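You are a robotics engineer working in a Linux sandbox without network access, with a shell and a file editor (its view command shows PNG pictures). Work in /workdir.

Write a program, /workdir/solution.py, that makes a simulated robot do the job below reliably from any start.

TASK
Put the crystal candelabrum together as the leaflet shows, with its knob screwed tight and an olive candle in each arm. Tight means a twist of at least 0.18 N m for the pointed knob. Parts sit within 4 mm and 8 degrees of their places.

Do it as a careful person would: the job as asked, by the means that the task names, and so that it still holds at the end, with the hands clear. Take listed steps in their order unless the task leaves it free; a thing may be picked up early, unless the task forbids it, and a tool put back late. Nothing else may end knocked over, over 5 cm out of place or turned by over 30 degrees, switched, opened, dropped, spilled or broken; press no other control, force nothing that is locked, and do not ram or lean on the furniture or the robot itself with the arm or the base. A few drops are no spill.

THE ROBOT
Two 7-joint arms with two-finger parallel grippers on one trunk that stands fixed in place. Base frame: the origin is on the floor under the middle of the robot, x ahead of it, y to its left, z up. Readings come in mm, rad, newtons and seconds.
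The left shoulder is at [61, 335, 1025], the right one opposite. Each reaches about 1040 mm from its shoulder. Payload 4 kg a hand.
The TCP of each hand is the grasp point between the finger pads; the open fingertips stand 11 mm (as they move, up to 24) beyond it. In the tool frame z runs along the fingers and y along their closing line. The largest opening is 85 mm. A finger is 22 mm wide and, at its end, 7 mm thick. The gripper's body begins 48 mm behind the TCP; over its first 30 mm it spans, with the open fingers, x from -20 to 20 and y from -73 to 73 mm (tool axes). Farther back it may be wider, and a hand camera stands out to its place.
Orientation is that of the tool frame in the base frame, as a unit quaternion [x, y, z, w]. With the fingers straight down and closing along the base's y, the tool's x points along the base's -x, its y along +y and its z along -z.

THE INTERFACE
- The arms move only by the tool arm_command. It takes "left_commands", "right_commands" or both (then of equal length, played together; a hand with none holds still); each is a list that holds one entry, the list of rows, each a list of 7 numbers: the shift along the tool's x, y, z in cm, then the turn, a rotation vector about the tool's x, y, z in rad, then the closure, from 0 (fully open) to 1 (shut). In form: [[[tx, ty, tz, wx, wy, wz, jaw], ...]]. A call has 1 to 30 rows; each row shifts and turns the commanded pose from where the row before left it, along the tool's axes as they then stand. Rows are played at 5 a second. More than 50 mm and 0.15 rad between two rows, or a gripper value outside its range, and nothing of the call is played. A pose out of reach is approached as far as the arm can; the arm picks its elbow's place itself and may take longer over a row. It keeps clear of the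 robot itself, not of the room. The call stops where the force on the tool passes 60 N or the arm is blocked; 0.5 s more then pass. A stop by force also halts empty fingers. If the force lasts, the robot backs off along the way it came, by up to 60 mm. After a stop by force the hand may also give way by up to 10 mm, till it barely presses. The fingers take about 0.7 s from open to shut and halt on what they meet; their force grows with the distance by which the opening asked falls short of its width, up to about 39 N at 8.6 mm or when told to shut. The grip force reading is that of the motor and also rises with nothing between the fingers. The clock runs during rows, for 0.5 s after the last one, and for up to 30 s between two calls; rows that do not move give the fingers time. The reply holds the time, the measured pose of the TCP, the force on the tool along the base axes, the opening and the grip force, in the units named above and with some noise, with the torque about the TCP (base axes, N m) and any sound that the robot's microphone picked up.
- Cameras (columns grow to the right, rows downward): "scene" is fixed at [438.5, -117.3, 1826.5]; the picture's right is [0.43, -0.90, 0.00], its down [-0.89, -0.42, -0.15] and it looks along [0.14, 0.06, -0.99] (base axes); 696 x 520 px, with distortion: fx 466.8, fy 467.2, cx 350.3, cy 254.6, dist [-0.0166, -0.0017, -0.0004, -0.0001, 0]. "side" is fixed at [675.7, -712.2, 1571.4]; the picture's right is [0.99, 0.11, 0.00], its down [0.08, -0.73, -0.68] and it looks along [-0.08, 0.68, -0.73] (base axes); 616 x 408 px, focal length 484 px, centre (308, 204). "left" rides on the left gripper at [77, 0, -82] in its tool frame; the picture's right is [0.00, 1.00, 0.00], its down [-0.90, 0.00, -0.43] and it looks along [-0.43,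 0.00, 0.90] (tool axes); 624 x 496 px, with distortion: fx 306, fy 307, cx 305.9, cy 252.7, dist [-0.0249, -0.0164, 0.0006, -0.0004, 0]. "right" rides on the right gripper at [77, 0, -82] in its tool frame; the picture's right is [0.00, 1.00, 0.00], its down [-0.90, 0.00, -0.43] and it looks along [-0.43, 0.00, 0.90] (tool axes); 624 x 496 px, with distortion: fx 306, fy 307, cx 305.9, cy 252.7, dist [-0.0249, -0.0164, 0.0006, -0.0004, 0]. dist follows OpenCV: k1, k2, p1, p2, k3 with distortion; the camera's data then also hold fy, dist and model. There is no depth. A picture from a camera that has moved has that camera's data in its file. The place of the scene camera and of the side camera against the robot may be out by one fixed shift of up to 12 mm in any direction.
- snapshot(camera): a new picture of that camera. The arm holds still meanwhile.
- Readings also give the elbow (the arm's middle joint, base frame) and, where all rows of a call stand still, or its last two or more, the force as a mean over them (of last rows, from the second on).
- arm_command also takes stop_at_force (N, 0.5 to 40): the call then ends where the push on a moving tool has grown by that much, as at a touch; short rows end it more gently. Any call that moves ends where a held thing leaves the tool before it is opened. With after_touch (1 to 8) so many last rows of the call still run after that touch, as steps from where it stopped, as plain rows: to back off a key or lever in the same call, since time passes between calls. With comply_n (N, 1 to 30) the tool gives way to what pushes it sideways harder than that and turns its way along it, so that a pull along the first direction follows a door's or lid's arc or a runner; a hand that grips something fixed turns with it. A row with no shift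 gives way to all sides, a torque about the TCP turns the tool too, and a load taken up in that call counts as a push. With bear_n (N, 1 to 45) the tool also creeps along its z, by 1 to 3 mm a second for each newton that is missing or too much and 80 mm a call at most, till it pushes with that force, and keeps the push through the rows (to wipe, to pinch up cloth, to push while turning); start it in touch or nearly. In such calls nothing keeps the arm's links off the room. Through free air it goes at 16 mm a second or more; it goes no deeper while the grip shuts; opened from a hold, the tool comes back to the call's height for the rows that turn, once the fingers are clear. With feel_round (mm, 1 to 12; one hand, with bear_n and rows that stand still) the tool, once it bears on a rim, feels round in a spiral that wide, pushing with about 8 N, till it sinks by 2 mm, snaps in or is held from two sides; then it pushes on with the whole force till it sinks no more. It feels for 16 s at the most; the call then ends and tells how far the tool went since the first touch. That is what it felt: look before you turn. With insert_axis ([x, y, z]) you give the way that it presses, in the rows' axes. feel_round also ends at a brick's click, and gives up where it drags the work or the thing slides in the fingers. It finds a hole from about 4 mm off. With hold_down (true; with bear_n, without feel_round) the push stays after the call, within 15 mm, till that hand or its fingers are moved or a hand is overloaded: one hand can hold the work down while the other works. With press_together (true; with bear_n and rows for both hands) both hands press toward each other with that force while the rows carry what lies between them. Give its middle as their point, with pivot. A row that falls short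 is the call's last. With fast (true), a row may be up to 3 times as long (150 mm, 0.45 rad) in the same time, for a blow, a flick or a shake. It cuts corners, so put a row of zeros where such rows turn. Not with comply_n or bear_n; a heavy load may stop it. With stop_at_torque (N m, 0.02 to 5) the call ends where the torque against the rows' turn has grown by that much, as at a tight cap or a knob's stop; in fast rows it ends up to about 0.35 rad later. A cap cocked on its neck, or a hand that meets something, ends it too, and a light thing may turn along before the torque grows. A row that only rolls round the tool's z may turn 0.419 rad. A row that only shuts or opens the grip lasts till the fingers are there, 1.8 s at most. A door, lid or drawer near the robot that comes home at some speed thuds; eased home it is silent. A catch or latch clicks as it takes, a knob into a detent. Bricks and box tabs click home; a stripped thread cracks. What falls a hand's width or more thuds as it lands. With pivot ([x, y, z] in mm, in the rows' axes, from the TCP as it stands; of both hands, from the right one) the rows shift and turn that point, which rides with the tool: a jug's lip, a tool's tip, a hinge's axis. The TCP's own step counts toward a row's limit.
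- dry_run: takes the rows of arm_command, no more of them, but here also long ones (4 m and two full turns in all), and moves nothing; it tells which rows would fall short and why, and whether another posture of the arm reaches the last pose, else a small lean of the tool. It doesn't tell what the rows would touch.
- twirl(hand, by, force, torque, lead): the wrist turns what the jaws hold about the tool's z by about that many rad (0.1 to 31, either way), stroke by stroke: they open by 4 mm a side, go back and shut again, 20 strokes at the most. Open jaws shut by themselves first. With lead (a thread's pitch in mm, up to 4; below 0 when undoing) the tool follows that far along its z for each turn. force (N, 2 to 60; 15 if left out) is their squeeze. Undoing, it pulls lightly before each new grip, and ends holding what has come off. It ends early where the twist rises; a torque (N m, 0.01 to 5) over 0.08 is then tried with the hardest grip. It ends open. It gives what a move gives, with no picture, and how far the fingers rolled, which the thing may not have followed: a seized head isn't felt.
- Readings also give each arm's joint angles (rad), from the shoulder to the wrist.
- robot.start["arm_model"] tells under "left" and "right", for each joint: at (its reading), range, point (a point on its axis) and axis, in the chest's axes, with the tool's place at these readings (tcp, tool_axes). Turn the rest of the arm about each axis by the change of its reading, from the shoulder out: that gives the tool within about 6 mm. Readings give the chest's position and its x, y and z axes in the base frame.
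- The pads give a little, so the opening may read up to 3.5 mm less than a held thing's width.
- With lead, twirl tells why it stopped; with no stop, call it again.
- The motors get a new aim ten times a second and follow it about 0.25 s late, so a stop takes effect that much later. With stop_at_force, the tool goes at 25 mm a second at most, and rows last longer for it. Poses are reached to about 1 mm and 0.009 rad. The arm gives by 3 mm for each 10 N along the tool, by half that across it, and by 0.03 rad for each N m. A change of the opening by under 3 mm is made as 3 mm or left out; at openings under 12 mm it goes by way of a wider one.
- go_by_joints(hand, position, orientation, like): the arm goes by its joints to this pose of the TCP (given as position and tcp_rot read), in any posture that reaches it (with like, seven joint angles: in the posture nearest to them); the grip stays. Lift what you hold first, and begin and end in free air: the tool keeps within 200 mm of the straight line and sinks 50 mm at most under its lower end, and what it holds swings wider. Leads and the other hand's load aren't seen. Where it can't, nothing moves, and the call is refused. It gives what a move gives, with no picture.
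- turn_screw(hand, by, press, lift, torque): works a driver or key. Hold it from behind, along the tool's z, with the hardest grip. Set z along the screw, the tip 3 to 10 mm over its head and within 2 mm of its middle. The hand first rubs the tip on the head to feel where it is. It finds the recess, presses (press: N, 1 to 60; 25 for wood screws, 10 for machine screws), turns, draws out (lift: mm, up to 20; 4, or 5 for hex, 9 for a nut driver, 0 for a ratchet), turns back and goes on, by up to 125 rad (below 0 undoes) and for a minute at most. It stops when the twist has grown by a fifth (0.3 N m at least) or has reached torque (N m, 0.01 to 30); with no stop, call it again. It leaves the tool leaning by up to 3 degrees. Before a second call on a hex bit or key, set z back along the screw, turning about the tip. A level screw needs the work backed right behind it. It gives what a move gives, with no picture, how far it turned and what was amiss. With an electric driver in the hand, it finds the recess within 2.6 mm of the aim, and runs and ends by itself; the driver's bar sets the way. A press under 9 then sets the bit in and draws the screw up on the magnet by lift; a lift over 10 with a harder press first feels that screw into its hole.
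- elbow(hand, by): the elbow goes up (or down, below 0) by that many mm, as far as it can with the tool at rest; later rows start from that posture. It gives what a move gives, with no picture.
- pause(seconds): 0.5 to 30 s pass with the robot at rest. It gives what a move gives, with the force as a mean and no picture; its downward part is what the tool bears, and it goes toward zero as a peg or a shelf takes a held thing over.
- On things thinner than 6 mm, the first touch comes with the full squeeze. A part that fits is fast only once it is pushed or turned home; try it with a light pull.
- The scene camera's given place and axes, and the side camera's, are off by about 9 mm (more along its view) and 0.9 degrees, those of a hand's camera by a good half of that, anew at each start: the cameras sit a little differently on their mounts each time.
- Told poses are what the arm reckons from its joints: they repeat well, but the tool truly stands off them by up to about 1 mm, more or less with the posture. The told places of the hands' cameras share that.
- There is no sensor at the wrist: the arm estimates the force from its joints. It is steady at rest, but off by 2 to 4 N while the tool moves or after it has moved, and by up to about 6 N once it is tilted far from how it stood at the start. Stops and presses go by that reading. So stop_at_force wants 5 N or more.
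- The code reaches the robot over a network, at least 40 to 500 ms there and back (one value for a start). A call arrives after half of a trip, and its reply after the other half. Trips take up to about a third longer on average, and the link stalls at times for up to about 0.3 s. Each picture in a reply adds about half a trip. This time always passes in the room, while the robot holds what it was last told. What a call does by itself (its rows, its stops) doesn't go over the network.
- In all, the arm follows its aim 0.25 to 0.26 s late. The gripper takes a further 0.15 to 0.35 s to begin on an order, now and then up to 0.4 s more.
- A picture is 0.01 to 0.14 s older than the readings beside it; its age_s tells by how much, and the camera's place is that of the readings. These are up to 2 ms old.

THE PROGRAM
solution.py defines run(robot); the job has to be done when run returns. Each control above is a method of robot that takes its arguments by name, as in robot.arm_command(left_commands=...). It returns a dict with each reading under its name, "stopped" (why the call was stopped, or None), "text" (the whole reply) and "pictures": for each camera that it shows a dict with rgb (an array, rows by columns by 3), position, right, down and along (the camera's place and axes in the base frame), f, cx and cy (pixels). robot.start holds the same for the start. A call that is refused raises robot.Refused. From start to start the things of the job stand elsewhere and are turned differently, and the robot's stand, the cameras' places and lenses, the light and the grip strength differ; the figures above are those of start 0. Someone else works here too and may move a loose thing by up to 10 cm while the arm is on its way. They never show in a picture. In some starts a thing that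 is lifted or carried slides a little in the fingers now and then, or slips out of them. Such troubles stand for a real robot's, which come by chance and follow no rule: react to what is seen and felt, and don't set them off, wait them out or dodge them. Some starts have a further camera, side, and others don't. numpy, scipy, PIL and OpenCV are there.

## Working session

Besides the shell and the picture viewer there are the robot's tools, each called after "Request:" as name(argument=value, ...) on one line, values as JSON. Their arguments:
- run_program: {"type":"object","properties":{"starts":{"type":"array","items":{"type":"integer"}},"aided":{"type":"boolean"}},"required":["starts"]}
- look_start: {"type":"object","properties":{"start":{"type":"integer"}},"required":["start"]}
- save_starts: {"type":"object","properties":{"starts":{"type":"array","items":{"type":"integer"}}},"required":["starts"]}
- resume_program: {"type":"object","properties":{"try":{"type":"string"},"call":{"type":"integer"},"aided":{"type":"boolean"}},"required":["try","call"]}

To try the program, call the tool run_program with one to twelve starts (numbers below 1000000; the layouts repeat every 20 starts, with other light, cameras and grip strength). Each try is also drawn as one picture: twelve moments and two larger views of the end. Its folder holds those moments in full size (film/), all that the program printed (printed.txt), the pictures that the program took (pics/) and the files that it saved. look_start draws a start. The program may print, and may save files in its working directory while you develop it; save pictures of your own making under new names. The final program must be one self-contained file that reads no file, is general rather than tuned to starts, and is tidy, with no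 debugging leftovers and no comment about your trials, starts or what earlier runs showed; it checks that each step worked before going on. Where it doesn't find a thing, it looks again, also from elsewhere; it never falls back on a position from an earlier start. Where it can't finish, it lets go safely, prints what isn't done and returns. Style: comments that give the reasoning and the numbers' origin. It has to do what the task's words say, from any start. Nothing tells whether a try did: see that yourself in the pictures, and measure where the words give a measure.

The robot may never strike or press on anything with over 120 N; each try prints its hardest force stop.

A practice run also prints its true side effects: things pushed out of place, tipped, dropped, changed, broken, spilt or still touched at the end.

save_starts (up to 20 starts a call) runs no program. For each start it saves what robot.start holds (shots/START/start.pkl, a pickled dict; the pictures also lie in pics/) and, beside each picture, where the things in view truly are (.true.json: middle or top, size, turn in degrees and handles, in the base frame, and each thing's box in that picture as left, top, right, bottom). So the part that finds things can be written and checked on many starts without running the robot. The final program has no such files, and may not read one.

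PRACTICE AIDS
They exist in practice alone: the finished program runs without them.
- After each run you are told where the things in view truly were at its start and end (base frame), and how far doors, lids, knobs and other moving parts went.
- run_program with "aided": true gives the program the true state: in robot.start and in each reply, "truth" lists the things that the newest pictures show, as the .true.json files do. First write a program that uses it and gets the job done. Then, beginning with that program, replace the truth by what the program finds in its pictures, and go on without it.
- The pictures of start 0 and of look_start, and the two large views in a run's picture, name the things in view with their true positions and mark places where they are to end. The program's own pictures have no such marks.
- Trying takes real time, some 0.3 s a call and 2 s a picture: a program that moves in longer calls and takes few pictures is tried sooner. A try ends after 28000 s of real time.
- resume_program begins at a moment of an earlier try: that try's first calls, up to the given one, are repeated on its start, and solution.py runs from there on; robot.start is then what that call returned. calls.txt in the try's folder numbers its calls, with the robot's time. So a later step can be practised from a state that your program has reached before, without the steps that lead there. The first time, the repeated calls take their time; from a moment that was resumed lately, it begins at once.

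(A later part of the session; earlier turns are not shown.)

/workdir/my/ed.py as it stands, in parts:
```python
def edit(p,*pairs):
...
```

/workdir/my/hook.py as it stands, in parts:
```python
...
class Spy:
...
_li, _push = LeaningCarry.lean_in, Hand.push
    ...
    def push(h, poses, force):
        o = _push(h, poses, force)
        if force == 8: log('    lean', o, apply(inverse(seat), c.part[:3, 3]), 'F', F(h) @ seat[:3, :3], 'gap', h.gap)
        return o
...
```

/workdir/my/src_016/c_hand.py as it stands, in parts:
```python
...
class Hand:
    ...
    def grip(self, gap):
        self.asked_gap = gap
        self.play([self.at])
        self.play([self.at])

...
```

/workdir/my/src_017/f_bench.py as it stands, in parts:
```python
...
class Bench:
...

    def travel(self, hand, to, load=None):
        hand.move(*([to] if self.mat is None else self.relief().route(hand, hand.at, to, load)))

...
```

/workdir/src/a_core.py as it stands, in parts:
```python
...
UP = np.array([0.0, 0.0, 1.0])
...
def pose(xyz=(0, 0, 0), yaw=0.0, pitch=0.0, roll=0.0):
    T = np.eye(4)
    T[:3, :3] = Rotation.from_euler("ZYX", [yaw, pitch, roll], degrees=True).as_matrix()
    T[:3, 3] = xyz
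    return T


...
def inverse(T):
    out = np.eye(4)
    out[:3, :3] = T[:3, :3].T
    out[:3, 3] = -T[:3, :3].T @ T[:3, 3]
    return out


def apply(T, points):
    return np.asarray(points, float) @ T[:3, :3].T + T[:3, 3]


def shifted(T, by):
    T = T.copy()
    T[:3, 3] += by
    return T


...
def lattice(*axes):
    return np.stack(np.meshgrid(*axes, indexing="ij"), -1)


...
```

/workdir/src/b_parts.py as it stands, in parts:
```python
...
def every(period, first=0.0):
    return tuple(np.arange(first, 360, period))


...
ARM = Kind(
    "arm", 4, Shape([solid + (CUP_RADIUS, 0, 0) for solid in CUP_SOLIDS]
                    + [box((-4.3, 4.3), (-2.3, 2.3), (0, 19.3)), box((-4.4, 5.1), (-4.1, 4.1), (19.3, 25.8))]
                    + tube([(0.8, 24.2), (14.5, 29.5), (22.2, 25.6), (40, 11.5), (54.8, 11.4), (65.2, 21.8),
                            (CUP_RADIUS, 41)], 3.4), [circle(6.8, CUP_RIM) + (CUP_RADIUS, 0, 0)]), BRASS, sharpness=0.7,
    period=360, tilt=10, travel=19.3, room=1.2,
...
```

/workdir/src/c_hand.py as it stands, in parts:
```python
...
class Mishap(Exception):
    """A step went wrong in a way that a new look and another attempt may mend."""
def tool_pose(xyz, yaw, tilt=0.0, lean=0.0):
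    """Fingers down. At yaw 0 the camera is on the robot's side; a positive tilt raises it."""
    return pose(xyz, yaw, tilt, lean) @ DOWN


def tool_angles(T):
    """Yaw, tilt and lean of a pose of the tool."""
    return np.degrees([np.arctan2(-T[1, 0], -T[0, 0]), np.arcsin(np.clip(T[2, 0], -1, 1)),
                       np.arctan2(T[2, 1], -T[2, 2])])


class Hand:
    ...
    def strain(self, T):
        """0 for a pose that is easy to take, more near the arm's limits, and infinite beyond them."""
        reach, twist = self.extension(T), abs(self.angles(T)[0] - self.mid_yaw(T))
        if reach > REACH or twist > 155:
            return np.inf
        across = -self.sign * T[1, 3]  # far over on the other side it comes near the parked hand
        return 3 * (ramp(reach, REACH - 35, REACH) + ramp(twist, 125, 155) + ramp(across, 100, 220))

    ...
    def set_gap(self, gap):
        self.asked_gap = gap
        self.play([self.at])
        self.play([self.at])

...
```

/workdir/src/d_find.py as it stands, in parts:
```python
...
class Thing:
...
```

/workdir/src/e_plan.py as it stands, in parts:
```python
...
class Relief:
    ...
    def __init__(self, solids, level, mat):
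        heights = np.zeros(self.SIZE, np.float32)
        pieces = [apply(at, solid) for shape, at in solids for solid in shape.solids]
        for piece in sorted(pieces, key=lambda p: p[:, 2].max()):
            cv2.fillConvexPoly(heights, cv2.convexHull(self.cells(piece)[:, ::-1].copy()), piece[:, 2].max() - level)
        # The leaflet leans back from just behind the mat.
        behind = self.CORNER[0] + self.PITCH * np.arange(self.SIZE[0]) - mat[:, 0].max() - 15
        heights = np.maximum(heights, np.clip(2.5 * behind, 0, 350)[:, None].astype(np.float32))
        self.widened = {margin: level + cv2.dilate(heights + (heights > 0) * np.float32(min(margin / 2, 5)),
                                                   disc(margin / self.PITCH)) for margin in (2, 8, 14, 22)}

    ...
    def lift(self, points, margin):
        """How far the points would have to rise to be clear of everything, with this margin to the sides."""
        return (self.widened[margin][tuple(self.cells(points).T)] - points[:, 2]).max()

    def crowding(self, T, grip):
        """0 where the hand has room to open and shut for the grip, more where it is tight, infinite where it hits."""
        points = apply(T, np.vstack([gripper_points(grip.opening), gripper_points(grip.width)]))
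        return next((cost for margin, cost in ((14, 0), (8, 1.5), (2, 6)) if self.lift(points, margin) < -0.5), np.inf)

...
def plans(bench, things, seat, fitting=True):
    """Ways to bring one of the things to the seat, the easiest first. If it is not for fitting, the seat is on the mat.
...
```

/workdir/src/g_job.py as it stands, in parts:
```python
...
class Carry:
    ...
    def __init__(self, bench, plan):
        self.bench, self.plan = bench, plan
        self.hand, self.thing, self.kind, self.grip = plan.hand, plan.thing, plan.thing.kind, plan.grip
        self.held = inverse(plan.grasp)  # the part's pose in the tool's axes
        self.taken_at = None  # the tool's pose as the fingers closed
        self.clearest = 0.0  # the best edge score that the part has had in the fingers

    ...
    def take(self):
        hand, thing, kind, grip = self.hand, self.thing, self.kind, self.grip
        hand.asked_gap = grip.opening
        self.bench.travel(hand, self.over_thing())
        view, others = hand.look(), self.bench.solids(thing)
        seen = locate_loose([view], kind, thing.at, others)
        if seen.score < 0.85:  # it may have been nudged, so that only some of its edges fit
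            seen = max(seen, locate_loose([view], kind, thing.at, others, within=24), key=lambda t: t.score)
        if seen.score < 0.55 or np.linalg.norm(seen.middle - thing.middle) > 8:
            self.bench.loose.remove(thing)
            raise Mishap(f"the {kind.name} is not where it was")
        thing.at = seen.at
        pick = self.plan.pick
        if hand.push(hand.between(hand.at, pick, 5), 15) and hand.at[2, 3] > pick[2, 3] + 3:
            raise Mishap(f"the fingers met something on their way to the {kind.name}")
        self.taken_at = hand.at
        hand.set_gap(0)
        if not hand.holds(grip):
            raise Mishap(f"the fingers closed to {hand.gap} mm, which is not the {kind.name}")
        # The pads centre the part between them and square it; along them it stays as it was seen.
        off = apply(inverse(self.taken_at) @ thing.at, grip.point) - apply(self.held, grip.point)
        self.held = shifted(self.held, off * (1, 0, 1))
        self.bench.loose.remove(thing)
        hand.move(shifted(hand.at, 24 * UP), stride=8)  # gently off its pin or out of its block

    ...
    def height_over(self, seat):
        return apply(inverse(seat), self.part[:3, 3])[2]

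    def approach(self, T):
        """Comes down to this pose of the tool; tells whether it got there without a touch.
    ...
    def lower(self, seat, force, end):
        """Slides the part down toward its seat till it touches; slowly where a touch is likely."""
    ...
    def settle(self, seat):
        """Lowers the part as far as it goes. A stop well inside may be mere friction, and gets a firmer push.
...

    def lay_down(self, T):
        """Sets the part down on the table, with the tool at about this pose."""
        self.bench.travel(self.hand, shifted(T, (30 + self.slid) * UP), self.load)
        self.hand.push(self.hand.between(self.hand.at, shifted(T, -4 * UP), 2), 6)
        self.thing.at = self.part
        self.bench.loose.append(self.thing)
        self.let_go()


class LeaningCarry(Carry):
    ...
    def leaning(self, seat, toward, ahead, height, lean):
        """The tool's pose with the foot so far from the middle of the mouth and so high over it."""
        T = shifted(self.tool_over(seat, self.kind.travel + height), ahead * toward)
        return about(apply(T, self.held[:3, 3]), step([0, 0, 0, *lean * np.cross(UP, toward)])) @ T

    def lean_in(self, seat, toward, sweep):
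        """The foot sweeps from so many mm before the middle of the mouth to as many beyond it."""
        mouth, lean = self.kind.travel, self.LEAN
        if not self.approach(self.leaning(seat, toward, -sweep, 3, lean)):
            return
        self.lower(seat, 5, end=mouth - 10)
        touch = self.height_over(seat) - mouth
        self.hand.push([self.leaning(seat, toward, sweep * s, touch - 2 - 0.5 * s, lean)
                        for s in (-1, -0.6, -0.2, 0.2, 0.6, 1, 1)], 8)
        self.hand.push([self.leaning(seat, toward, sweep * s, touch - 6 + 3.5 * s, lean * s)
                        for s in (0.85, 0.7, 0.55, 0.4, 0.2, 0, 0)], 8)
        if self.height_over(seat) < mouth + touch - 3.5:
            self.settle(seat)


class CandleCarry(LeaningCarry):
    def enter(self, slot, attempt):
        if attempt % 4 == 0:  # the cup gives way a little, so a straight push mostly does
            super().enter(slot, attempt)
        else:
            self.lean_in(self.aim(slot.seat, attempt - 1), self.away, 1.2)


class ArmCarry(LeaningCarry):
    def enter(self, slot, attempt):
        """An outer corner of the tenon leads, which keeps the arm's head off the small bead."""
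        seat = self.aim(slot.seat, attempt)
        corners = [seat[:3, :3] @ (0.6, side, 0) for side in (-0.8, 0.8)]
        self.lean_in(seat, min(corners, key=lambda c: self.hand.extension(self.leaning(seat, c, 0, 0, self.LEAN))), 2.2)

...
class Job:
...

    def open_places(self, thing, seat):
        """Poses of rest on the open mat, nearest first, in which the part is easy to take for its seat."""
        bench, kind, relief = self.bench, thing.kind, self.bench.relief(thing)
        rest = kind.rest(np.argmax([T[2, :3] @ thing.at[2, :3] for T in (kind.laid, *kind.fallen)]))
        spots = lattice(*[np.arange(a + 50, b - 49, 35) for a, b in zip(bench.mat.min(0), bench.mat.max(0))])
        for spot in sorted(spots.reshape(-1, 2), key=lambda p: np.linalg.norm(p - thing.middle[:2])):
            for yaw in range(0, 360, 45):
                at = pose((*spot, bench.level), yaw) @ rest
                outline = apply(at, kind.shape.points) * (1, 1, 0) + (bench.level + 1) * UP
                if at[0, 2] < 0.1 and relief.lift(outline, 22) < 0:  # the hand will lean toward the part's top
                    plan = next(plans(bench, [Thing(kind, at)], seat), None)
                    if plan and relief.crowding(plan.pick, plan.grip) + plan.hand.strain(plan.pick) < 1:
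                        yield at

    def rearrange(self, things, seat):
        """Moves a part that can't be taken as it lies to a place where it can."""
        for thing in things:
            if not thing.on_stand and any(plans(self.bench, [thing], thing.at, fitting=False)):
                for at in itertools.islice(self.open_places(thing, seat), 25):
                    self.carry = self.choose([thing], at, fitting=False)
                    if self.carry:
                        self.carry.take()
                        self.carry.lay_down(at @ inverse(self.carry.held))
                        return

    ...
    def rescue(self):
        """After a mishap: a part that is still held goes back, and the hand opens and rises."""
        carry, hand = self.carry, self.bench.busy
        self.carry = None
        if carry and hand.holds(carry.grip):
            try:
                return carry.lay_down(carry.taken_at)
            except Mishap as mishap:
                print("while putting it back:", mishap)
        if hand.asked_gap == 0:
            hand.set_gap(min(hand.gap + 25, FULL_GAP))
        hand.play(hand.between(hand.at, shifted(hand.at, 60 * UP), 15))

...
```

```bash
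cd /workdir; cat my/hook.py; cat my/build.sh; cat my/mock.py; cat my/rig.py my/exp1.py
```

```text
# ---- practice logging
import sys, pickle, time as _time, traceback
np.set_printoptions(suppress=True, precision=1, linewidth=200)
LOG = open('log.txt', 'w'); REC = []; CALLS = []; ST = {'t': 0, 'n': 0, 'pic': 0, 'rep': None}
def log(*a): print('%4d %5.0f' % (ST['n'], ST['t']), *a, file=LOG, flush=True)
class Spy:
    def __init__(s, r): s.r = r; s.start = r.start; s.Refused = r.Refused; ST['t'] = r.start.get('time', 0)
    def __getattr__(s, name):
        def f(**kw):
            rep = getattr(s.r, name)(**kw); ST['n'] += 1; ST['t'] = rep.get('time', ST['t'])
            if name not in ('snapshot', 'dry_run'): ST['rep'] = rep
            CALLS.append((ST['n'], name, kw, {k: v for k, v in rep.items() if k != 'pictures'}))
            if name == 'dry_run':
                if 'short' in rep['text']: log('   dry', rep['text'][:140])
            elif name != 'snapshot':
                extra = [l for l in rep['text'].split('\n') if not l.startswith(('left', 'right', 'time', 'chest', 'stopped', 'truth'))]
                if (rep['stopped'] and 'stop_at_force' not in kw) or extra: log('   !', name, rep['stopped'], str(extra)[:300])
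            return rep
        return f
def _wrap(cls, name, after):
    old = getattr(cls, name)
    def new(self, *a, **k):
        t = _time.process_time(); out = old(self, *a, **k); after(self, out, _time.process_time() - t, *a, **k); return out
    setattr(cls, name, new)
def ang(T): return Rotation.from_matrix(T[:3, :3]).as_euler('ZYX', degrees=True)
def F(h): return np.array(ST['rep'][h.side + '_force'])
def j7(h): return round(np.degrees(ST['rep'][h.side + '_joint angles'][6]))
def _look(h, v, t):
    ST['pic'] += 1; ST['view'] = v
    REC.append(dict(n=ST['n'], side=h.side, tool=v.tool.copy(), gap=v.gap, mount=h.mount, told=h.told_mount, items=[], tag=''))
    v.rec = REC[-1]
def note(tag, *items):
    REC[-1]['tag'] += tag + ' '; REC[-1]['items'] += [(n, T.copy()) for n, T in items]
def gname(g): return 'base' if g.shape is BASE else 'cup' if g.shape is CUP else 'hub'
_wrap(Hand, 'look', _look)
def _stock(b, out, t, fallen):
    log('stock %.1fs' % t, 'base', b.base[:3, 3], round(heading(b.base[:, 0]), 2), 'off', b.hands[0].offset, 'mat', b.mat.min(0), b.mat.max(0), 'missing', {k.name: b.missing(k) for k in KINDS if b.missing(k)})
    log('     ', '; '.join('%s %s %s s%.2f' % (x.kind.name, x.middle.round(), 'LYING' if x.at[2, 2] < .8 else '', x.score) for x in b.loose))
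    for v in b.views: v.rec.update(tool=v.tool.copy(), mount=v.hand.mount, tag='survey', items=[(x.kind.name, x.at.copy()) for x in b.loose + b.placed] + [('base', b.base)])
_wrap(Bench, 'take_stock', _stock)
def _choose(j, c, t, things, seat, fitting=True):
    if c: log('PLAN %.1fs' % t, c.kind.name, '' if fitting else 'MOVE', c.grip.point, c.hand.side, 'from', c.thing.middle.round(), c.hand.angles(c.thing.at @ c.plan.grasp), 'to', seat[:3, 3].round(), c.hand.angles(c.tool_over(seat, 0)))
    else: log('NO PLAN %.1fs' % t, things[0].kind.name)
_wrap(Job, 'choose', _choose)
_ll = locate_loose
def locate_loose(views, kind, T, behind=(), within=6):
    x = _ll(views, kind, T, behind, within)
    if len(behind) and sys._getframe(1).f_code.co_name == 'take': note('pre', (kind.name, x.at)); log('  pre d', x.at[:3, 3] - T[:3, 3], ang(x.at), 's%.2f' % x.score, 'j7', j7(views[0].hand))
    return x
_wrap(Carry, 'take', lambda c, o, t: log('  took gap', c.hand.gap, 'grip', ST['rep'][c.hand.side + '_gripper_force'], 'held', (c.held @ c.plan.grasp)[:3, 3]))
_sp, _sg = Carry.sight_part, Carry.sight_guide
def sight_part(c, v):
    p0 = c.part; out = _sp(c, v); v.rec['prior'] = p0
    log('  part d', c.part[:3, 3] - p0[:3, 3], ang(c.part @ inverse(p0)), 's%.2f' % edge_scores([v], c.kind.shape, c.part)[0], 'j7', j7(c.hand)); return out
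def sight_guide(c, v, guide):
    g0 = guide.at; ST['guide'] = guide; _sg(c, v, guide); note('sight', (c.kind.name, c.part), (gname(guide), guide.at))
    log('  guide d', guide.at[:3, 3] - g0[:3, 3], guide.at[:3, 3], 'yaw %.1f' % heading(guide.at[:, 0]), 's%.2f' % ST['loc'][1])
Carry.sight_part, Carry.sight_guide = sight_part, sight_guide
_wrap(Carry, 'approach', lambda c, o, t, T: log('  aim', o, (c.part - T @ c.held)[:3, 3], ang(c.hand.at @ inverse(T))))
_wrap(Carry, 'lower', lambda c, o, t, seat, *a, **k: log('  lower', o, apply(inverse(seat), c.part[:3, 3]), 'F', F(c.hand)))
_wrap(Carry, 'lay_down', lambda c, o, t, T: log('  laid', c.thing.middle))
def _isin(c, o, t, seat):
    if hasattr(ST['view'], 'rec') and ST['view'].rec['n'] == ST['n']:
        note('isin', ('arm', c.part)); sh = lattice(*[(-1.5, 0, 1.5)] * 3).reshape(-1, 3)
        log('  is_in', o, 'ratio %.2f' % (edge_scores([ST['view']], ARM.shape, c.part, [t.solid for t in c.bench.placed], sh).max() / c.clearest))
_wrap(ArmCarry, 'is_in', _isin)
_li, _push = LeaningCarry.lean_in, Hand.push
def lean_in(c, seat, toward, sweep):
    def push(h, poses, force):
        o = _push(h, poses, force)
        if force == 8: log('    lean', o, apply(inverse(seat), c.part[:3, 3]), 'F', F(h) @ seat[:3, :3], 'gap', h.gap)
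        return o
    Hand.push = push; log('   toward', toward @ seat[:3, :3])
    try: _li(c, seat, toward, sweep)
    finally: Hand.push = _push
LeaningCarry.lean_in = lean_in
_wrap(Hand, 'feel', lambda h, o, t, *a: log('  feel', h.at[:3, 3], F(h)))
_loc = locate
def locate(*a, **k):
    ST['loc'] = _loc(*a, **k); return ST['loc']
def _shows(j, o, t, views, thing):
    note('placed', (thing.kind.name, ST['loc'][0])); log('  shows', o, ST['loc'][0][:3, 3] - thing.at[:3, 3], 's%.2f' % (ST['loc'][1] / thing.kind.sharpness))
_wrap(Job, 'shows', _shows)
_wrap(Job, 'tighten', lambda j, o, t, k: log('  tight', j.bench.busy.at[:3, 3]))
_rescue = Job.rescue
def rescue(j):
    log('MISHAP', traceback.format_exc().strip().split('\n')[-1]); ST['mis'] = ST.get('mis', 0) + 1
    if ST['mis'] > ST.get('cap', 8): raise RuntimeError('too many mishaps')
    return _rescue(j)
Job.rescue = rescue
_fill = Job.fill
def fill(j, slot):
    with open('state_%03d.pkl' % ST['n'], 'wb') as f:
        b = j.bench; pickle.dump(dict(kind=slot.kind.name, base=b.base, mat=b.mat, hands=[(h.told_mount, h.mount, h.offset) for h in b.hands], busy=b.hands.index(b.busy),
            loose=[(x.kind.name, x.at) for x in b.loose], placed=[(x.kind.name, x.at) for x in b.placed], stands=[('BLOCK' if S is BLOCK else 'PIN' if S is PIN else 'PEG', T) for S, T in b.stands]), f)
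    return _fill(j, slot)
Job.fill = fill
_run = run
def run(robot):
    try: _run(Spy(robot))
    finally:
        pickle.dump(REC, open('rec.pkl', 'wb')); pickle.dump(CALLS, open('replies.pkl', 'wb')); log('end')
#!/bin/bash
cd /workdir; if [ "$1" = final ]; then cat src/[a-z]_*.py > solution.py; else cat src/[a-z]_*.py my/hook.py "${@:2}" > solution.py; fi; python3 -c "import solution" && wc -l solution.py
"""Kinematic stand-in for the robot, only for finding coding errors. usage: mock.py [seed] [drop:<kind>...]"""
import sys,os; D='/tmp/mock'+(sys.argv[1] if len(sys.argv)>1 else '0'); os.makedirs(D,exist_ok=True); os.chdir(D)
exec(compile(open('/workdir/solution.py').read(),'solution.py','exec'))
rng=np.random.default_rng(int(sys.argv[1]) if len(sys.argv)>1 else 0); DROP=[a[5:].replace('_',' ') for a in sys.argv if a.startswith('drop:')]
Z=745; a_=np.radians(25.35); TOLD=np.eye(4); TOLD[:3,:3]=np.array([[0,1,0],[-np.cos(a_),0,-np.sin(a_)],[-np.sin(a_),0,np.cos(a_)]]).T; TOLD[:3,3]=[77,0,-82]
BT=pose((605,-10,Z),-90)
W=[[k,pose((x,y,Z),-90)@k.laid] for k,ps in ((LARGE_BEAD,[(670,125)]),(HUB,[(575,125)]),(SMALL_BEAD,[(660,-135)]),(KNOB,[(575,-135)]),(ARM,[(x,304.5) for x in (565,627,689,751)]),(RING,[(x,y) for x in (710,792) for y in (-220,-315)]),(CANDLE,[(x,y) for x in (560,625) for y in (-230,-310)])) for x,y in ps]
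FIX=[(box((-12.5,12.5),(-12.5,12.5),(0,22))+(*T[:2,3],Z),(170,130,90)) for k,T in W if k.stand]+[(lathe((9,0),(9,4))+T[:3,3],(170,130,90)) for k,T in W if k is RING]
FIX+=[(apply(BT,s),(180,178,172) if i==0 else (170,110,40)) for i,s in enumerate(BASE.solids)]
@cache
def tris(key):
    h=ConvexHull(np.frombuffer(key).reshape(-1,3)); return h.simplices,h.equations[:,:3]
class R:
    class Refused(Exception): pass
    def __init__(s):
        s.T={'left':tool_pose((440,134,1042),0),'right':tool_pose((432,-156,1068),0)}; s.yaw={'left':0.,'right':0.}; s.gap={'left':85.3,'right':85.3}; s.held={}; s.d={'left':0,'right':0}; s.inside=False; s.t=0; s.turned=0
        s.m={k:TOLD@step(rng.normal(size=6)*[3,3,5,.4,.4,.4]) for k in s.T}; s.start=s.rep(); s.start['pictures']={k:s.pic(k) for k in s.T}
    def rep(s,stopped=None):
        d={'stopped':stopped,'text':'time','time':s.t,'chest position':[0,0,1025]}
        for k,T in s.T.items():
            sg=1 if k=='left' else -1; el=np.array([61,335*sg,1400.]); az=heading(T[:3,3]-WRIST*T[:3,2]-el); j=180-sg*(s.yaw[k]-az)
            if abs(j)>178: print('!!! j7',k,j)
            d.update({k+'_position':T[:3,3].round(1).tolist(),k+'_tcp_rot':Rotation.from_matrix(T[:3,:3]).as_quat().round(3).tolist(),k+'_finger_gap':round(s.gap[k],1),k+'_wrist_torque':[0,0,0],k+'_force':[0,0,0],k+'_gripper_force':0,k+'_elbow':el,k+'_joint angles':[0]*6+[np.radians(j)]})
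        return d
    def pic(s,k):
        C=s.T[k]@s.m[k]; Ci=inverse(C); im=np.full((496,624,3),(190,175,150),np.uint8)
        def px(P): q=apply(Ci,P); return (np.clip(q[:,:2]/np.maximum(q[:,2:],1)*306+(306,252),-2000,2000)*16).round().astype(np.int32)
        for x in np.linspace(519,870,5)[:-1]:
            for y in np.linspace(-371,352,9)[:-1]: cv2.fillConvexPoly(im,px(oblong(x+44,y+45,45,46,Z)),(55,62,80),8,4)
        P=[(S,c,False,[]) for S,c in FIX]+[(apply(s.T[k],S),(35,35,35),False,[]) for S in finger_solids(s.gap[k])]
        for kind,T in W:
            for i,S in enumerate(kind.shape.solids):
                L=[apply(T,circle(6.7,71)+(65.6,0,0))] if kind is ARM and i==0 else [apply(T,oblong(0,0,4.45,4.45,22))] if kind is HUB else []
                P.append((apply(T,S),(105,108,50) if kind is CANDLE else (170,110,40),kind.colour==GLASS,L if T[2,2]>.8 else []))
        for S,c,glass,L in sorted(P,key=lambda p:-np.linalg.norm(p[0].mean(0)-C[:3,3])-(1000 if p[0][:,2].max()<Z+19 else 500 if len(p[0])==144 else -40 if p[1]==(105,108,50) else 0)):
            if glass: continue
            t,n=tris(S.tobytes()); uv=px(S)
            for tt,nn in zip(t,n):
                if nn@(C[:3,3]-S[tt[0]])>0: cv2.fillConvexPoly(im,uv[tt],tuple(float(v) for v in np.array(c)*(.75+.25*nn[2]+.1*nn[0])),8,4)
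            for l in L: cv2.fillConvexPoly(im,px(l),(60,30,10),8,4)
        for kind,T in W:
            if kind.colour==GLASS:
                p,t=kind.shape.edges(inverse(T)[:3]@C[:,3]); S=apply(T,kind.shape.corners); o=im.copy(); cv2.fillConvexPoly(o,cv2.convexHull(px(S)),(110,120,140),8,4); [cv2.fillConvexPoly(o,px(S)[tt],tuple(float(v) for v in np.array((110,120,140))*(1+.5*np.sin(40*nn.sum()))),8,4) for tt,nn in zip(*tris(S.tobytes())) if nn@(C[:3,3]-S[tt[0]])>0]; [cv2.polylines(o,[px(S)[tt]],True,(20,25,40),1,8,4) for tt in tris(S.tobytes())[0][::3] if kind is not RING]; im=cv2.addWeighted(im,.7,o,.3,0)
        g=s.gap[k]/2; tip=fingertip(s.gap[k])
        for sg in (-1,1): cv2.fillConvexPoly(im,px(apply(s.T[k],[[11,sg*(g+a),tip-b] for a,b in ((1.65,3.9),(6.85,3.9),(6.85,38.5),(1.65,38.5))])),(120,120,120),8,4)
        im=np.clip(cv2.GaussianBlur(im,(0,0),.6)+rng.normal(size=im.shape)*1.5,0,255).astype(np.uint8); Ct=s.T[k]@TOLD
        cv2.imwrite('pic_%03d_%s.png'%(ST['n']+1,k),im[...,::-1])
        return dict(rgb=im,position=Ct[:3,3],right=Ct[:3,0],down=Ct[:3,1],along=Ct[:3,2],f=306,cx=306,cy=252)
    def snapshot(s,camera): s.t+=.3; return {'pictures':{camera:s.pic(camera)},'time':s.t,'text':''}
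    def dry_run(s,**kw):
        (key,rows),=kw.items(); k=key.split('_')[0]; T=s.T[k]; assert len(rows[0])<=30
        for r in rows[0]:
            T=T@step([*np.array(r[:3])*10,*np.degrees(r[3:6])])
            if np.linalg.norm(T[:3,3]-WRIST*T[:3,2]-(61,335*(1 if k=='left' else -1),1025))>735: return {'text':'would fall short','stopped':None}
        return {'text':'every row is in reach','stopped':None}
    def floor(s,kind,T):
        if T[2,2]<-.8: T=T@pose((0,0,kind.shape.corners[:,2].max()),roll=180)
        if T[2,2]<.95: return Z-apply(T,kind.shape.corners)[:,2].min()
        seats=[BT@pose((0,0,{LARGE_BEAD:36,HUB:88,SMALL_BEAD:110,KNOB:152}[kind]))] if kind.count==1 else [BT@pose(yaw=y)@pose((21.5,0,90.7)) for y in range(0,360,90)] if kind is ARM else [A@pose((65.6,0,46 if kind is RING else 49)) for k,A in W if k is ARM]
        for S in seats:
            o=apply(inverse(S),T[:3,3]); e=np.hypot(*o[:2])
            if e<12: s.inside=o[2]<kind.travel and (s.inside or e<1.2); return (0 if s.inside else kind.travel)-o[2]
        return Z-T[2,3]
    def arm_command(s,stop_at_force=None,feel_round=None,bear_n=None,insert_axis=None,**kw):
        (key,rows),=kw.items(); k=key.split('_')[0]; assert 0<len(rows[0])<=30; s.t+=.8; d0=s.d[k]
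        for r in rows[0]:
            assert np.linalg.norm(r[:3])<=5 and np.linalg.norm(r[3:6])<=.15 and 0<=r[6]<=1,r
            s.T[k]=shifted(s.T[k],-s.d[k]*UP); s.d[k]=0; y0=tool_angles(s.T[k])[0]; s.T[k]=s.T[k]@step([*np.array(r[:3])*10,*np.degrees(r[3:6])]); s.yaw[k]+=wrap(tool_angles(s.T[k])[0]-y0); s.t+=.2; want=85.3*(1-r[6]); T=s.T[k]
            if np.linalg.norm(T[:3,3]-WRIST*T[:3,2]-(61,335*(1 if k=='left' else -1),1025))>733: print('!!! reach',T[:3,3])
            if k in s.held:
                w,G=s.held[k]; w[1]=T@G
                if want>s.gap[k]:
                    del s.held[k]; s.gap[k]=want
                    if w[0] is ARM and w[1][2,2]>.8: w[1]=w[1]@pose(pitch=2)
                    continue
                if w[0].name in DROP and apply(w[1],w[0].shape.corners)[:,2].min()>Z+70:
                    DROP.remove(w[0].name); kind=w[0]; del s.held[k]; s.gap[k]=0
                    for _ in range(999):
                        A=pose((*np.clip(w[1][:2,3]+rng.normal(size=2)*60,(560,-330),(830,310)),Z),rng.uniform(0,360))@kind.rest(rng.integers(1,len(kind.fallen)+1) if kind.fallen else 0); P=apply(A,kind.shape.points)
                        if all(np.linalg.norm(P[:,None,:2]-(S.min(0)+S.max(0))[:2]/2,axis=2).min()>np.ptp(S[:,:2],axis=0).max()*.7+3 for S in [f[0] for f in FIX]+[apply(x[1],x[0].shape.corners) for x in W if x is not w and x[1][2,3]<Z+20]): break
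                    w[1]=A; print('DROPPED',kind.name,apply(A,kind.shape.middle),heading(A[:,2])); return s.rep('the held thing left the tool')
                d=s.floor(*w)
                if d>0:
                    s.T[k]=shifted(T,d*UP); w[1]=s.T[k]@G; s.d[k]=d
                    if stop_at_force and 1.2*(d-d0)>stop_at_force: s.d[k]=0; return s.rep('touch')
            elif want<s.gap[k]:
                s.gap[k]=want
                for w,g in [(w,g) for w in W for g in (w[0].grip,*w[0].spare_grips)]:
                    o=apply(inverse(T)@w[1],g.point)
                    if want<g.width and abs(o[0])<16 and abs(o[1])<8 and 0<o[2]<32 and g.endwise==(abs(T[:3,1]@w[1][:3,2])>.7): w[1]=shifted(w[1],-o[1]*T[:3,1]); s.held[k]=(w,inverse(T)@w[1]); s.gap[k]=g.width; break
            else: s.gap[k]=want
            P=apply(T,gripper_points(round(s.gap[k])))
            for shape,A in [(BASE,BT)]+[(x[0].shape,x[1]) for x in W if x is not s.held.get(k,[0])[0]]:
                if P[:,2].min()<Z+270 and np.linalg.norm(A[:2,3]-T[:2,3])<230:
                    Q=P[(P[:,2]<apply(A,shape.corners)[:,2].max())&(np.linalg.norm(P[:,:2]-A[:2,3],axis=1)<135)]
                    if len(Q) and shape.depth(apply(inverse(A),Q)).max()>1.5: print('!!! collision at',T[:3,3],'with',A[:3,3])
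        return s.rep()
    def twirl(s,hand,**kw):
        s.t+=60; s.turned+=1; d=-2*UP*(s.turned<4); s.T[hand]=shifted(s.T[hand],d); s.held.pop(hand,None); s.gap[hand]=34; W[3][1]=shifted(W[3][1],d)
        return s.rep('the twist at the wrist rose to the torque asked for' if s.turned>2 else None)|{'fingers rolled':15. if s.turned<4 else 0.}
run(R())


# ---- resume rig
def load_job(robot, run, n):
    s = pickle.load(open(f'/workdir/runs/{run}/state_{n:03d}.pkl', 'rb')); K = {k.name: k for k in KINDS}
    rep = robot.pause(seconds=0.5); j = Job.__new__(Job); j.robot = robot; j.carry = None
    b = j.bench = Bench.__new__(Bench); b.hands = []
    for side, (told, mount, off) in zip(('right', 'left'), s['hands']):
        h = Hand.__new__(Hand); h.robot, h.side, h.sign = robot, side, 1 if side == 'left' else -1
        h.shoulder = np.add(rep['chest position'], (61, 335 * h.sign, 0)); h.offset = off; h.read(rep); h.asked_gap = h.gap
        h.mount, h.told_mount, h.calibrated = mount, told, True; b.hands.append(h)
    b.busy = b.hands[s['busy']]; b.base = s['base']; b.mat = s['mat']; b.level = b.base[2, 3]; b.reliefs = {}; b.views = []; b.variations = itertools.cycle(VARIATIONS)
    b.loose = [Thing(K[k], T) for k, T in s['loose']]; b.placed = [Thing(K[k], T) for k, T in s['placed']]; b.stands = [(BLOCK, T) if not isinstance(T, tuple) else (globals()[T[0]], T[1]) for T in s['stands']]
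    return j
def hub_slots(j):
    hub = Guide(HUB.shape, [t for t in j.bench.placed if t.kind is HUB][0].at, play=1.5, twist=4)
    S = [Slot(ARM, hub, pose(yaw=yaw) @ pose((SLOT_RADIUS, 0, 22 - ARM.travel))) for yaw in (0, 90, 180, 270)]
    return {round(heading(s.seat[:, 0]) / 90) % 4 * 90: s for s in S}
def TQ(h): return np.array(ST['rep'][h.side + '_wrist_torque'])
def peek(c, seat, tag):
    """log the twist that a picture shows, without keeping it"""
    at, held = c.hand.at.copy(), c.held.copy(); f = F(c.hand) @ seat[:3, :3]; tq = TQ(c.hand) @ seat[:3, :3]; p0 = apply(inverse(seat), c.part[:3, 3])
    v = c.hand.look(); T0 = c.part
    T = refine([v], ARM.shape, T0, [0.3, 0.3, 0.3, 2, 2, 2], pose(apply(T0, c.grip.point)) @ pose(yaw=heading(seat[:, 0])), [t.solid for t in c.bench.placed if t.kind is not HUB])
    note(tag, ('arm', T)); log('    ', tag, p0, 'F', f, 'T', (tq * 100).round(), 'gap', c.hand.gap, 'seen foot', (T - T0)[:3, 3] @ seat[:3, :3], 'ypr', ang(inverse(T0) @ T))
    c.held = held
def staged(c, seat, side, path, depth, pics):
    hand, mouth, lean = c.hand, ARM.travel, c.LEAN
    toward = seat[:3, :3] @ (0.6, 0.8 * side, 0)
    def P(x, y, h, l): return c.leaning(seat @ pose((x, y * side, 0)), toward, 0, h, l)
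    def foot(): return apply(inverse(seat), c.part[:3, 3])
    def rep(tag):
        if pics: peek(c, seat, tag)
        else: log('    ', tag, foot(), 'F', F(hand) @ seat[:3, :3], 'gap', hand.gap)
    c.approach(P(*path[0], 3, lean)); rep('above')
    c.lower(seat, 5, end=mouth - 10); touch = c.height_over(seat) - mouth; rep('touch')
    aim = P(*path[0], touch, lean); dropped = touch < -4
    for x, y in path[1:]:
        if dropped: break
        T = P(x, y, touch - depth, lean); hand.push([T, T], 8, aim); aim = T; rep('sweep %.1f %.1f' % (x, y))
        dropped = c.height_over(seat) - mouth < touch - depth + 1.0
    if dropped:
        x, y = foot()[:2] * (1, side)
        hand.push([P(x - 0.4 * (1 - s), y - 0.4 * (1 - s), touch - depth - 2 * (1 - s), lean * s) for s in (0.8, 0.6, 0.4, 0.2, 0, 0)], 6, aim); rep('straight')
        c.settle(seat); rep('end')
    return dropped and c.height_over(seat) < 3
def trial(c, slot, off, *a):
    hand = c.hand; v = hand.look(); c.clearest = max(c.clearest, c.sight_part(v)); c.sight_guide(v, slot.guide)
    seat = slot.seat @ pose((*off, 0)); log('TRIAL', off, a, 'twist', ang(c.plan.grasp @ c.held))
    ok = staged(c, seat, *a); log('RESULT', ok)
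    hand.move(shifted(hand.at, (ARM.travel + 8 - c.height_over(slot.seat)) * UP), c.lookout(slot.seat, 0), stride=10)
def _run(robot):
    j = load_job(robot, '017_start46', 110); slot = hub_slots(j)[180]
    c = j.choose([t for t in j.bench.loose if t.kind is ARM and t.middle[0] > 720], slot.seat); c.take()
    j.bench.travel(c.hand, c.lookout(slot.seat, 0), c.load)
    path = [(-1.3, -1.8), (-0.4, -0.6), (0.6, 0.6), (1.6, 1.6), (2.6, 2.4), (3.6, 3.0)]
    for off in ((0, 0), (-1, 0), (0, 1), (0, -1), (1, 0), (-1, 1), (-1, -1), (1, 1)):
        trial(c, slot, off, -1, path, 2.5, True)
```

```bash
cd /workdir/my; python3 - <<'EOF'
from ed import edit
edit('src/g_job.py',
(('    def lean_in(self, seat, toward, sweep):','class CandleCarry'),
'''    def lean_in(self, seat, toward, sweep):
        """The foot comes down so many mm before the middle of the mouth, and slides on in stages till it drops in.

        Aiming 2.5 mm under the touch presses with about 3 N; more would twist the part in the fingers."""
        mouth, lean = self.kind.travel, self.LEAN
        if not self.approach(self.leaning(seat, toward, -sweep, 3, lean)):
            return
        self.lower(seat, 5, end=mouth - 10)
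        touch = self.height_over(seat) - mouth
        aim = self.leaning(seat, toward, -sweep, touch, lean)
        for stage in (0.3, 0.9, 1.5) if touch > -4 else ():
            start, aim = aim, self.leaning(seat, toward, stage * sweep, touch - 2.5, lean)
            if self.hand.push([aim, aim], 8, start):
                aim = None
            if aim is None or self.height_over(seat) < mouth + touch - 1.2:
                break
        reached = shifted(seat, (self.part - seat)[:3, 3] * (1, 1, 0))
        self.hand.push([self.leaning(reached, toward, 0.5 * (s - 1), touch - 4.5 + 2 * s, lean * s)
                        for s in (0.8, 0.6, 0.4, 0.2, 0, 0)], 6, aim)
        if self.height_over(seat) < mouth + touch - 3:
            self.settle(seat)


'''),
('''        """An outer corner of the tenon leads, which keeps the arm's head off the small bead."""
        seat = self.aim(slot.seat, attempt)
''','''        """An outer corner of the tenon leads, a little outward, which keeps the arm's head off the small bead."""
        seat = self.aim(slot.seat, attempt) @ pose((0.5, 0, 0))
'''))
EOF
cat ed.py; sed -n '/def lean_in/,/class ArmCarry/p' ../src/g_job.py; cat t40.py | head -40; grep -c . ../runs/017_start42/log.txt; grep -n "PLAN\|tight\|end$" ../runs/017_start42/log.txt | cut -c1-60
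```

```text
def edit(p,*pairs):
    p='/workdir/'+p; s=open(p).read()
    for a,b in pairs:
        if isinstance(a,tuple):
            i=s.index(a[0]); j=s.index(a[1],i) if a[1] else len(s); s=s[:i]+b+s[j:]
        else:
            assert s.count(a)==1,(p,a,s.count(a)); s=s.replace(a,b)
    open(p,'w').write(s)
    def lean_in(self, seat, toward, sweep):
        """The foot comes down so many mm before the middle of the mouth, and slides on in stages till it drops in.

        Aiming 2.5 mm under the touch presses with about 3 N; more would twist the part in the fingers."""
        mouth, lean = self.kind.travel, self.LEAN
        if not self.approach(self.leaning(seat, toward, -sweep, 3, lean)):
            return
        self.lower(seat, 5, end=mouth - 10)
        touch = self.height_over(seat) - mouth
        aim = self.leaning(seat, toward, -sweep, touch, lean)
        for stage in (0.3, 0.9, 1.5) if touch > -4 else ():
            start, aim = aim, self.leaning(seat, toward, stage * sweep, touch - 2.5, lean)
            if self.hand.push([aim, aim], 8, start):
                aim = None
            if aim is None or self.height_over(seat) < mouth + touch - 1.2:
                break
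        reached = shifted(seat, (self.part - seat)[:3, 3] * (1, 1, 0))
        self.hand.push([self.leaning(reached, toward, 0.5 * (s - 1), touch - 4.5 + 2 * s, lean * s)
                        for s in (0.8, 0.6, 0.4, 0.2, 0, 0)], 6, aim)
        if self.height_over(seat) < mouth + touch - 3:
            self.settle(seat)


class CandleCarry(LeaningCarry):
    def enter(self, slot, attempt):
        if attempt % 4 == 0:  # the cup gives way a little, so a straight push mostly does
            super().enter(slot, attempt)
        else:
            self.lean_in(self.aim(slot.seat, attempt - 1), self.away, 1.2)


class ArmCarry(LeaningCarry):
from st import *
b=bench_of('017_start45',89)
k=[t for t in b.loose if t.kind is KNOB][0]
k.at=pose((622,-200,b.level),-24)
rel=b.relief(k); g=KNOB.grip
for grip in (KNOB.grip,)+KNOB.spare_grips:
  for yaw in np.arange(0,360,30):
    row=[]
    for tilt in range(-50,55,10):
        T=k.at@grasp_of(k.at,grip,yaw,tilt,b.level)
        P=apply(T,np.vstack([gripper_points(grip.opening),gripper_points(grip.width)]))
        d=rel.widened[2][tuple(rel.cells(P).T)]-P[:,2]; i=d.argmax()
        row.append('%4.0f%s'%(d.max(),str(apply(inverse(T),P[i]).round().astype(int).tolist()).replace(' ','')) if abs(tilt) in (20,30) else '%4.0f'%d.max())
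    print('%5.0f'%tool_angles(T)[0],*row)
167
3:  31    56 PLAN 0.4s large bead  (0, 0, 27) left from [670
11:  49    95 PLAN 0.3s hub  (0, 0, 12) left from [575. 126.
19:  67   130 PLAN 0.4s small bead  (0, 0, 18) right from [ 
28:  84   160 PLAN 0.5s knob  (0, 0, 12) right from [ 574. -
41: 104   392   tight [605.3 -10.6 915.2]
43: 109   396 PLAN 0.2s arm  (65.6, 0, 58) right from [565. 
56: 134   442 PLAN 0.1s arm  (65.6, 0, 58) left from [627. 2
69: 158   483 PLAN 0.1s arm  (65.6, 0, 58) left from [690. 2
82: 180   522 PLAN 0.0s arm  (65.6, 0, 58) left from [752. 2
95: 202   567 PLAN 0.5s ring  (0, 0, 5) right from [ 792. -3
103: 219   597 PLAN 0.5s ring  (0, 0, 5) right from [ 710. -
111: 236   628 PLAN 0.4s ring  (0, 0, 5) right from [ 710. -
119: 253   660 PLAN 0.3s ring  (0, 0, 5) right from [ 793. -
127: 270   690 PLAN 0.8s candle  (0, 0, 85) right from [ 560
143: 302   742 PLAN 0.7s candle  (0, 0, 85) right from [ 625
151: 319   775 PLAN 0.7s candle  (0, 0, 85) right from [ 560
159: 336   805 PLAN 0.5s candle  (0, 0, 85) right from [ 625
167: 353   840 end
```

```bash
cd /workdir/my; python3 - <<'EOF'
from ed import edit
edit('src/g_job.py',
('''        self.taken_at = None  # the tool's pose as the fingers closed
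''',''),
('''        self.taken_at = hand.at
        hand.set_gap(0)
''','''        seen = inverse(hand.at) @ thing.at
        hand.set_gap(0)
'''),
('apply(inverse(self.taken_at) @ thing.at, grip.point)','apply(seen, grip.point)'),
('shifted(T, (30 + self.slid) * UP)','shifted(T, 30 * UP)'),
(('    def open_places(self, thing, seat):','    def rearrange'),
'''    def open_places(self, thing, seat):
        """Poses of rest on the open mat, nearest first, in which the part is easy to take for its seat."""
        bench, kind, relief = self.bench, thing.kind, self.bench.relief(thing)
        rest = kind.rest(np.argmax([T[2, :3] @ thing.at[2, :3] for T in (kind.laid, *kind.fallen)]))
        for spot in bench.spots(thing.middle):
            at = spot @ rest
            if at[0, 2] < 0.1 and relief.is_open(apply(at, kind.shape.points)):  # the hand will lean toward its top
                plan = next(plans(bench, [Thing(kind, at)], seat), None)
                if plan and relief.crowding(plan.pick, plan.grip) + plan.hand.strain(plan.pick) < 1:
                    yield at

'''),
('''    def lay_down(self, T):
''','''    def put_aside(self):
        """Lays the part on the open mat, the same way up as it lay. An arm can't stand there, and is tilted over."""
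        _, tilt, lean = tool_angles(self.thing.at @ inverse(self.held))
        T = tool_pose((0, 0, 0), 0, 50 if self.kind is ARM and self.thing.on_stand else tilt, lean)
        load, relief = apply(T, self.load), self.bench.relief()
        T = shifted(T, -np.r_[load[:, :2].mean(axis=0), load[:, 2].min()])
        for at in (spot @ T for spot in self.bench.spots(self.thing.middle)):
            if self.hand.strain(at) < 1 and relief.is_open(apply(at, self.load)) and not relief.crowding(at, self.grip):
                return self.lay_down(at)
        raise Mishap("there is no room on the mat")

    def lay_down(self, T):
'''),
('a part that is still held goes back, and','a part that is still held is laid down, and'),
('carry.lay_down(carry.taken_at)','carry.put_aside()'),
('"while putting it back:"','"while laying it down:"'))
edit('src/f_bench.py',
('''    def travel(self, hand''','''    def spots(self, near):
        """Poses all over the mat, the nearest first."""
        xs, ys = (np.arange(a + 50, b - 49, 35) for a, b in zip(self.mat.min(axis=0), self.mat.max(axis=0)))
        points = sorted(lattice(xs, ys, [self.level]).reshape(-1, 3), key=lambda p: np.linalg.norm(p - near))
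        return (pose(point, yaw) for point in points for yaw in every(45))

    def travel(self, hand'''))
edit('src/e_plan.py',
('''        heights = np.zeros(self.SIZE, np.float32)
''','''        self.level, heights = level, np.zeros(self.SIZE, np.float32)
'''),
('''    def crowding(self''','''    def is_open(self, points):
        """Whether the mat is bare under these points and round them."""
        return self.lift(points * (1, 1, 0) + (self.level + 1) * UP, 22) < 0

    def crowding(self'''))
edit('my/hook.py',
('''    def push(h, poses, force):
        o = _push(h, poses, force)
        if force == 8:''','''    def push(h, poses, force, start=None):
        o = _push(h, poses, force, start)
        if sys._getframe(1).f_code.co_name == 'lean_in':'''))
EOF
cd /workdir; sed -n '/    def take(self)/,/def sight_part/p' src/g_job.py; my/build.sh dev; (time python3 my/mock.py 1) 2>&1 | tail -20; grep -c . /tmp/mock1/log.txt
```

```text
    def take(self):
        hand, thing, kind, grip = self.hand, self.thing, self.kind, self.grip
        hand.asked_gap = grip.opening
        self.bench.travel(hand, self.over_thing())
        view, others = hand.look(), self.bench.solids(thing)
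        seen = locate_loose([view], kind, thing.at, others)
        if seen.score < 0.85:  # it may have been nudged, so that only some of its edges fit
            seen = max(seen, locate_loose([view], kind, thing.at, others, within=24), key=lambda t: t.score)
        if seen.score < 0.55 or np.linalg.norm(seen.middle - thing.middle) > 8:
            self.bench.loose.remove(thing)
            raise Mishap(f"the {kind.name} is not where it was")
        thing.at = seen.at
        pick = self.plan.pick
        if hand.push(hand.between(hand.at, pick, 5), 15) and hand.at[2, 3] > pick[2, 3] + 3:
            raise Mishap(f"the fingers met something on their way to the {kind.name}")
        seen = inverse(hand.at) @ thing.at
        hand.set_gap(0)
        if not hand.holds(grip):
            raise Mishap(f"the fingers closed to {hand.gap} mm, which is not the {kind.name}")
        # The pads centre the part between them and square it; along them it stays as it was seen.
        off = apply(seen, grip.point) - apply(self.held, grip.point)
        self.held = shifted(self.held, off * (1, 0, 1))
        self.bench.loose.remove(thing)
        hand.move(shifted(hand.at, 24 * UP), stride=8)  # gently off its pin or out of its block

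    def sight_part(self, view):
1684 solution.py
done: the candelabrum is together

real	0m31.457s
user	0m33.582s
sys	0m0.392s
245
```

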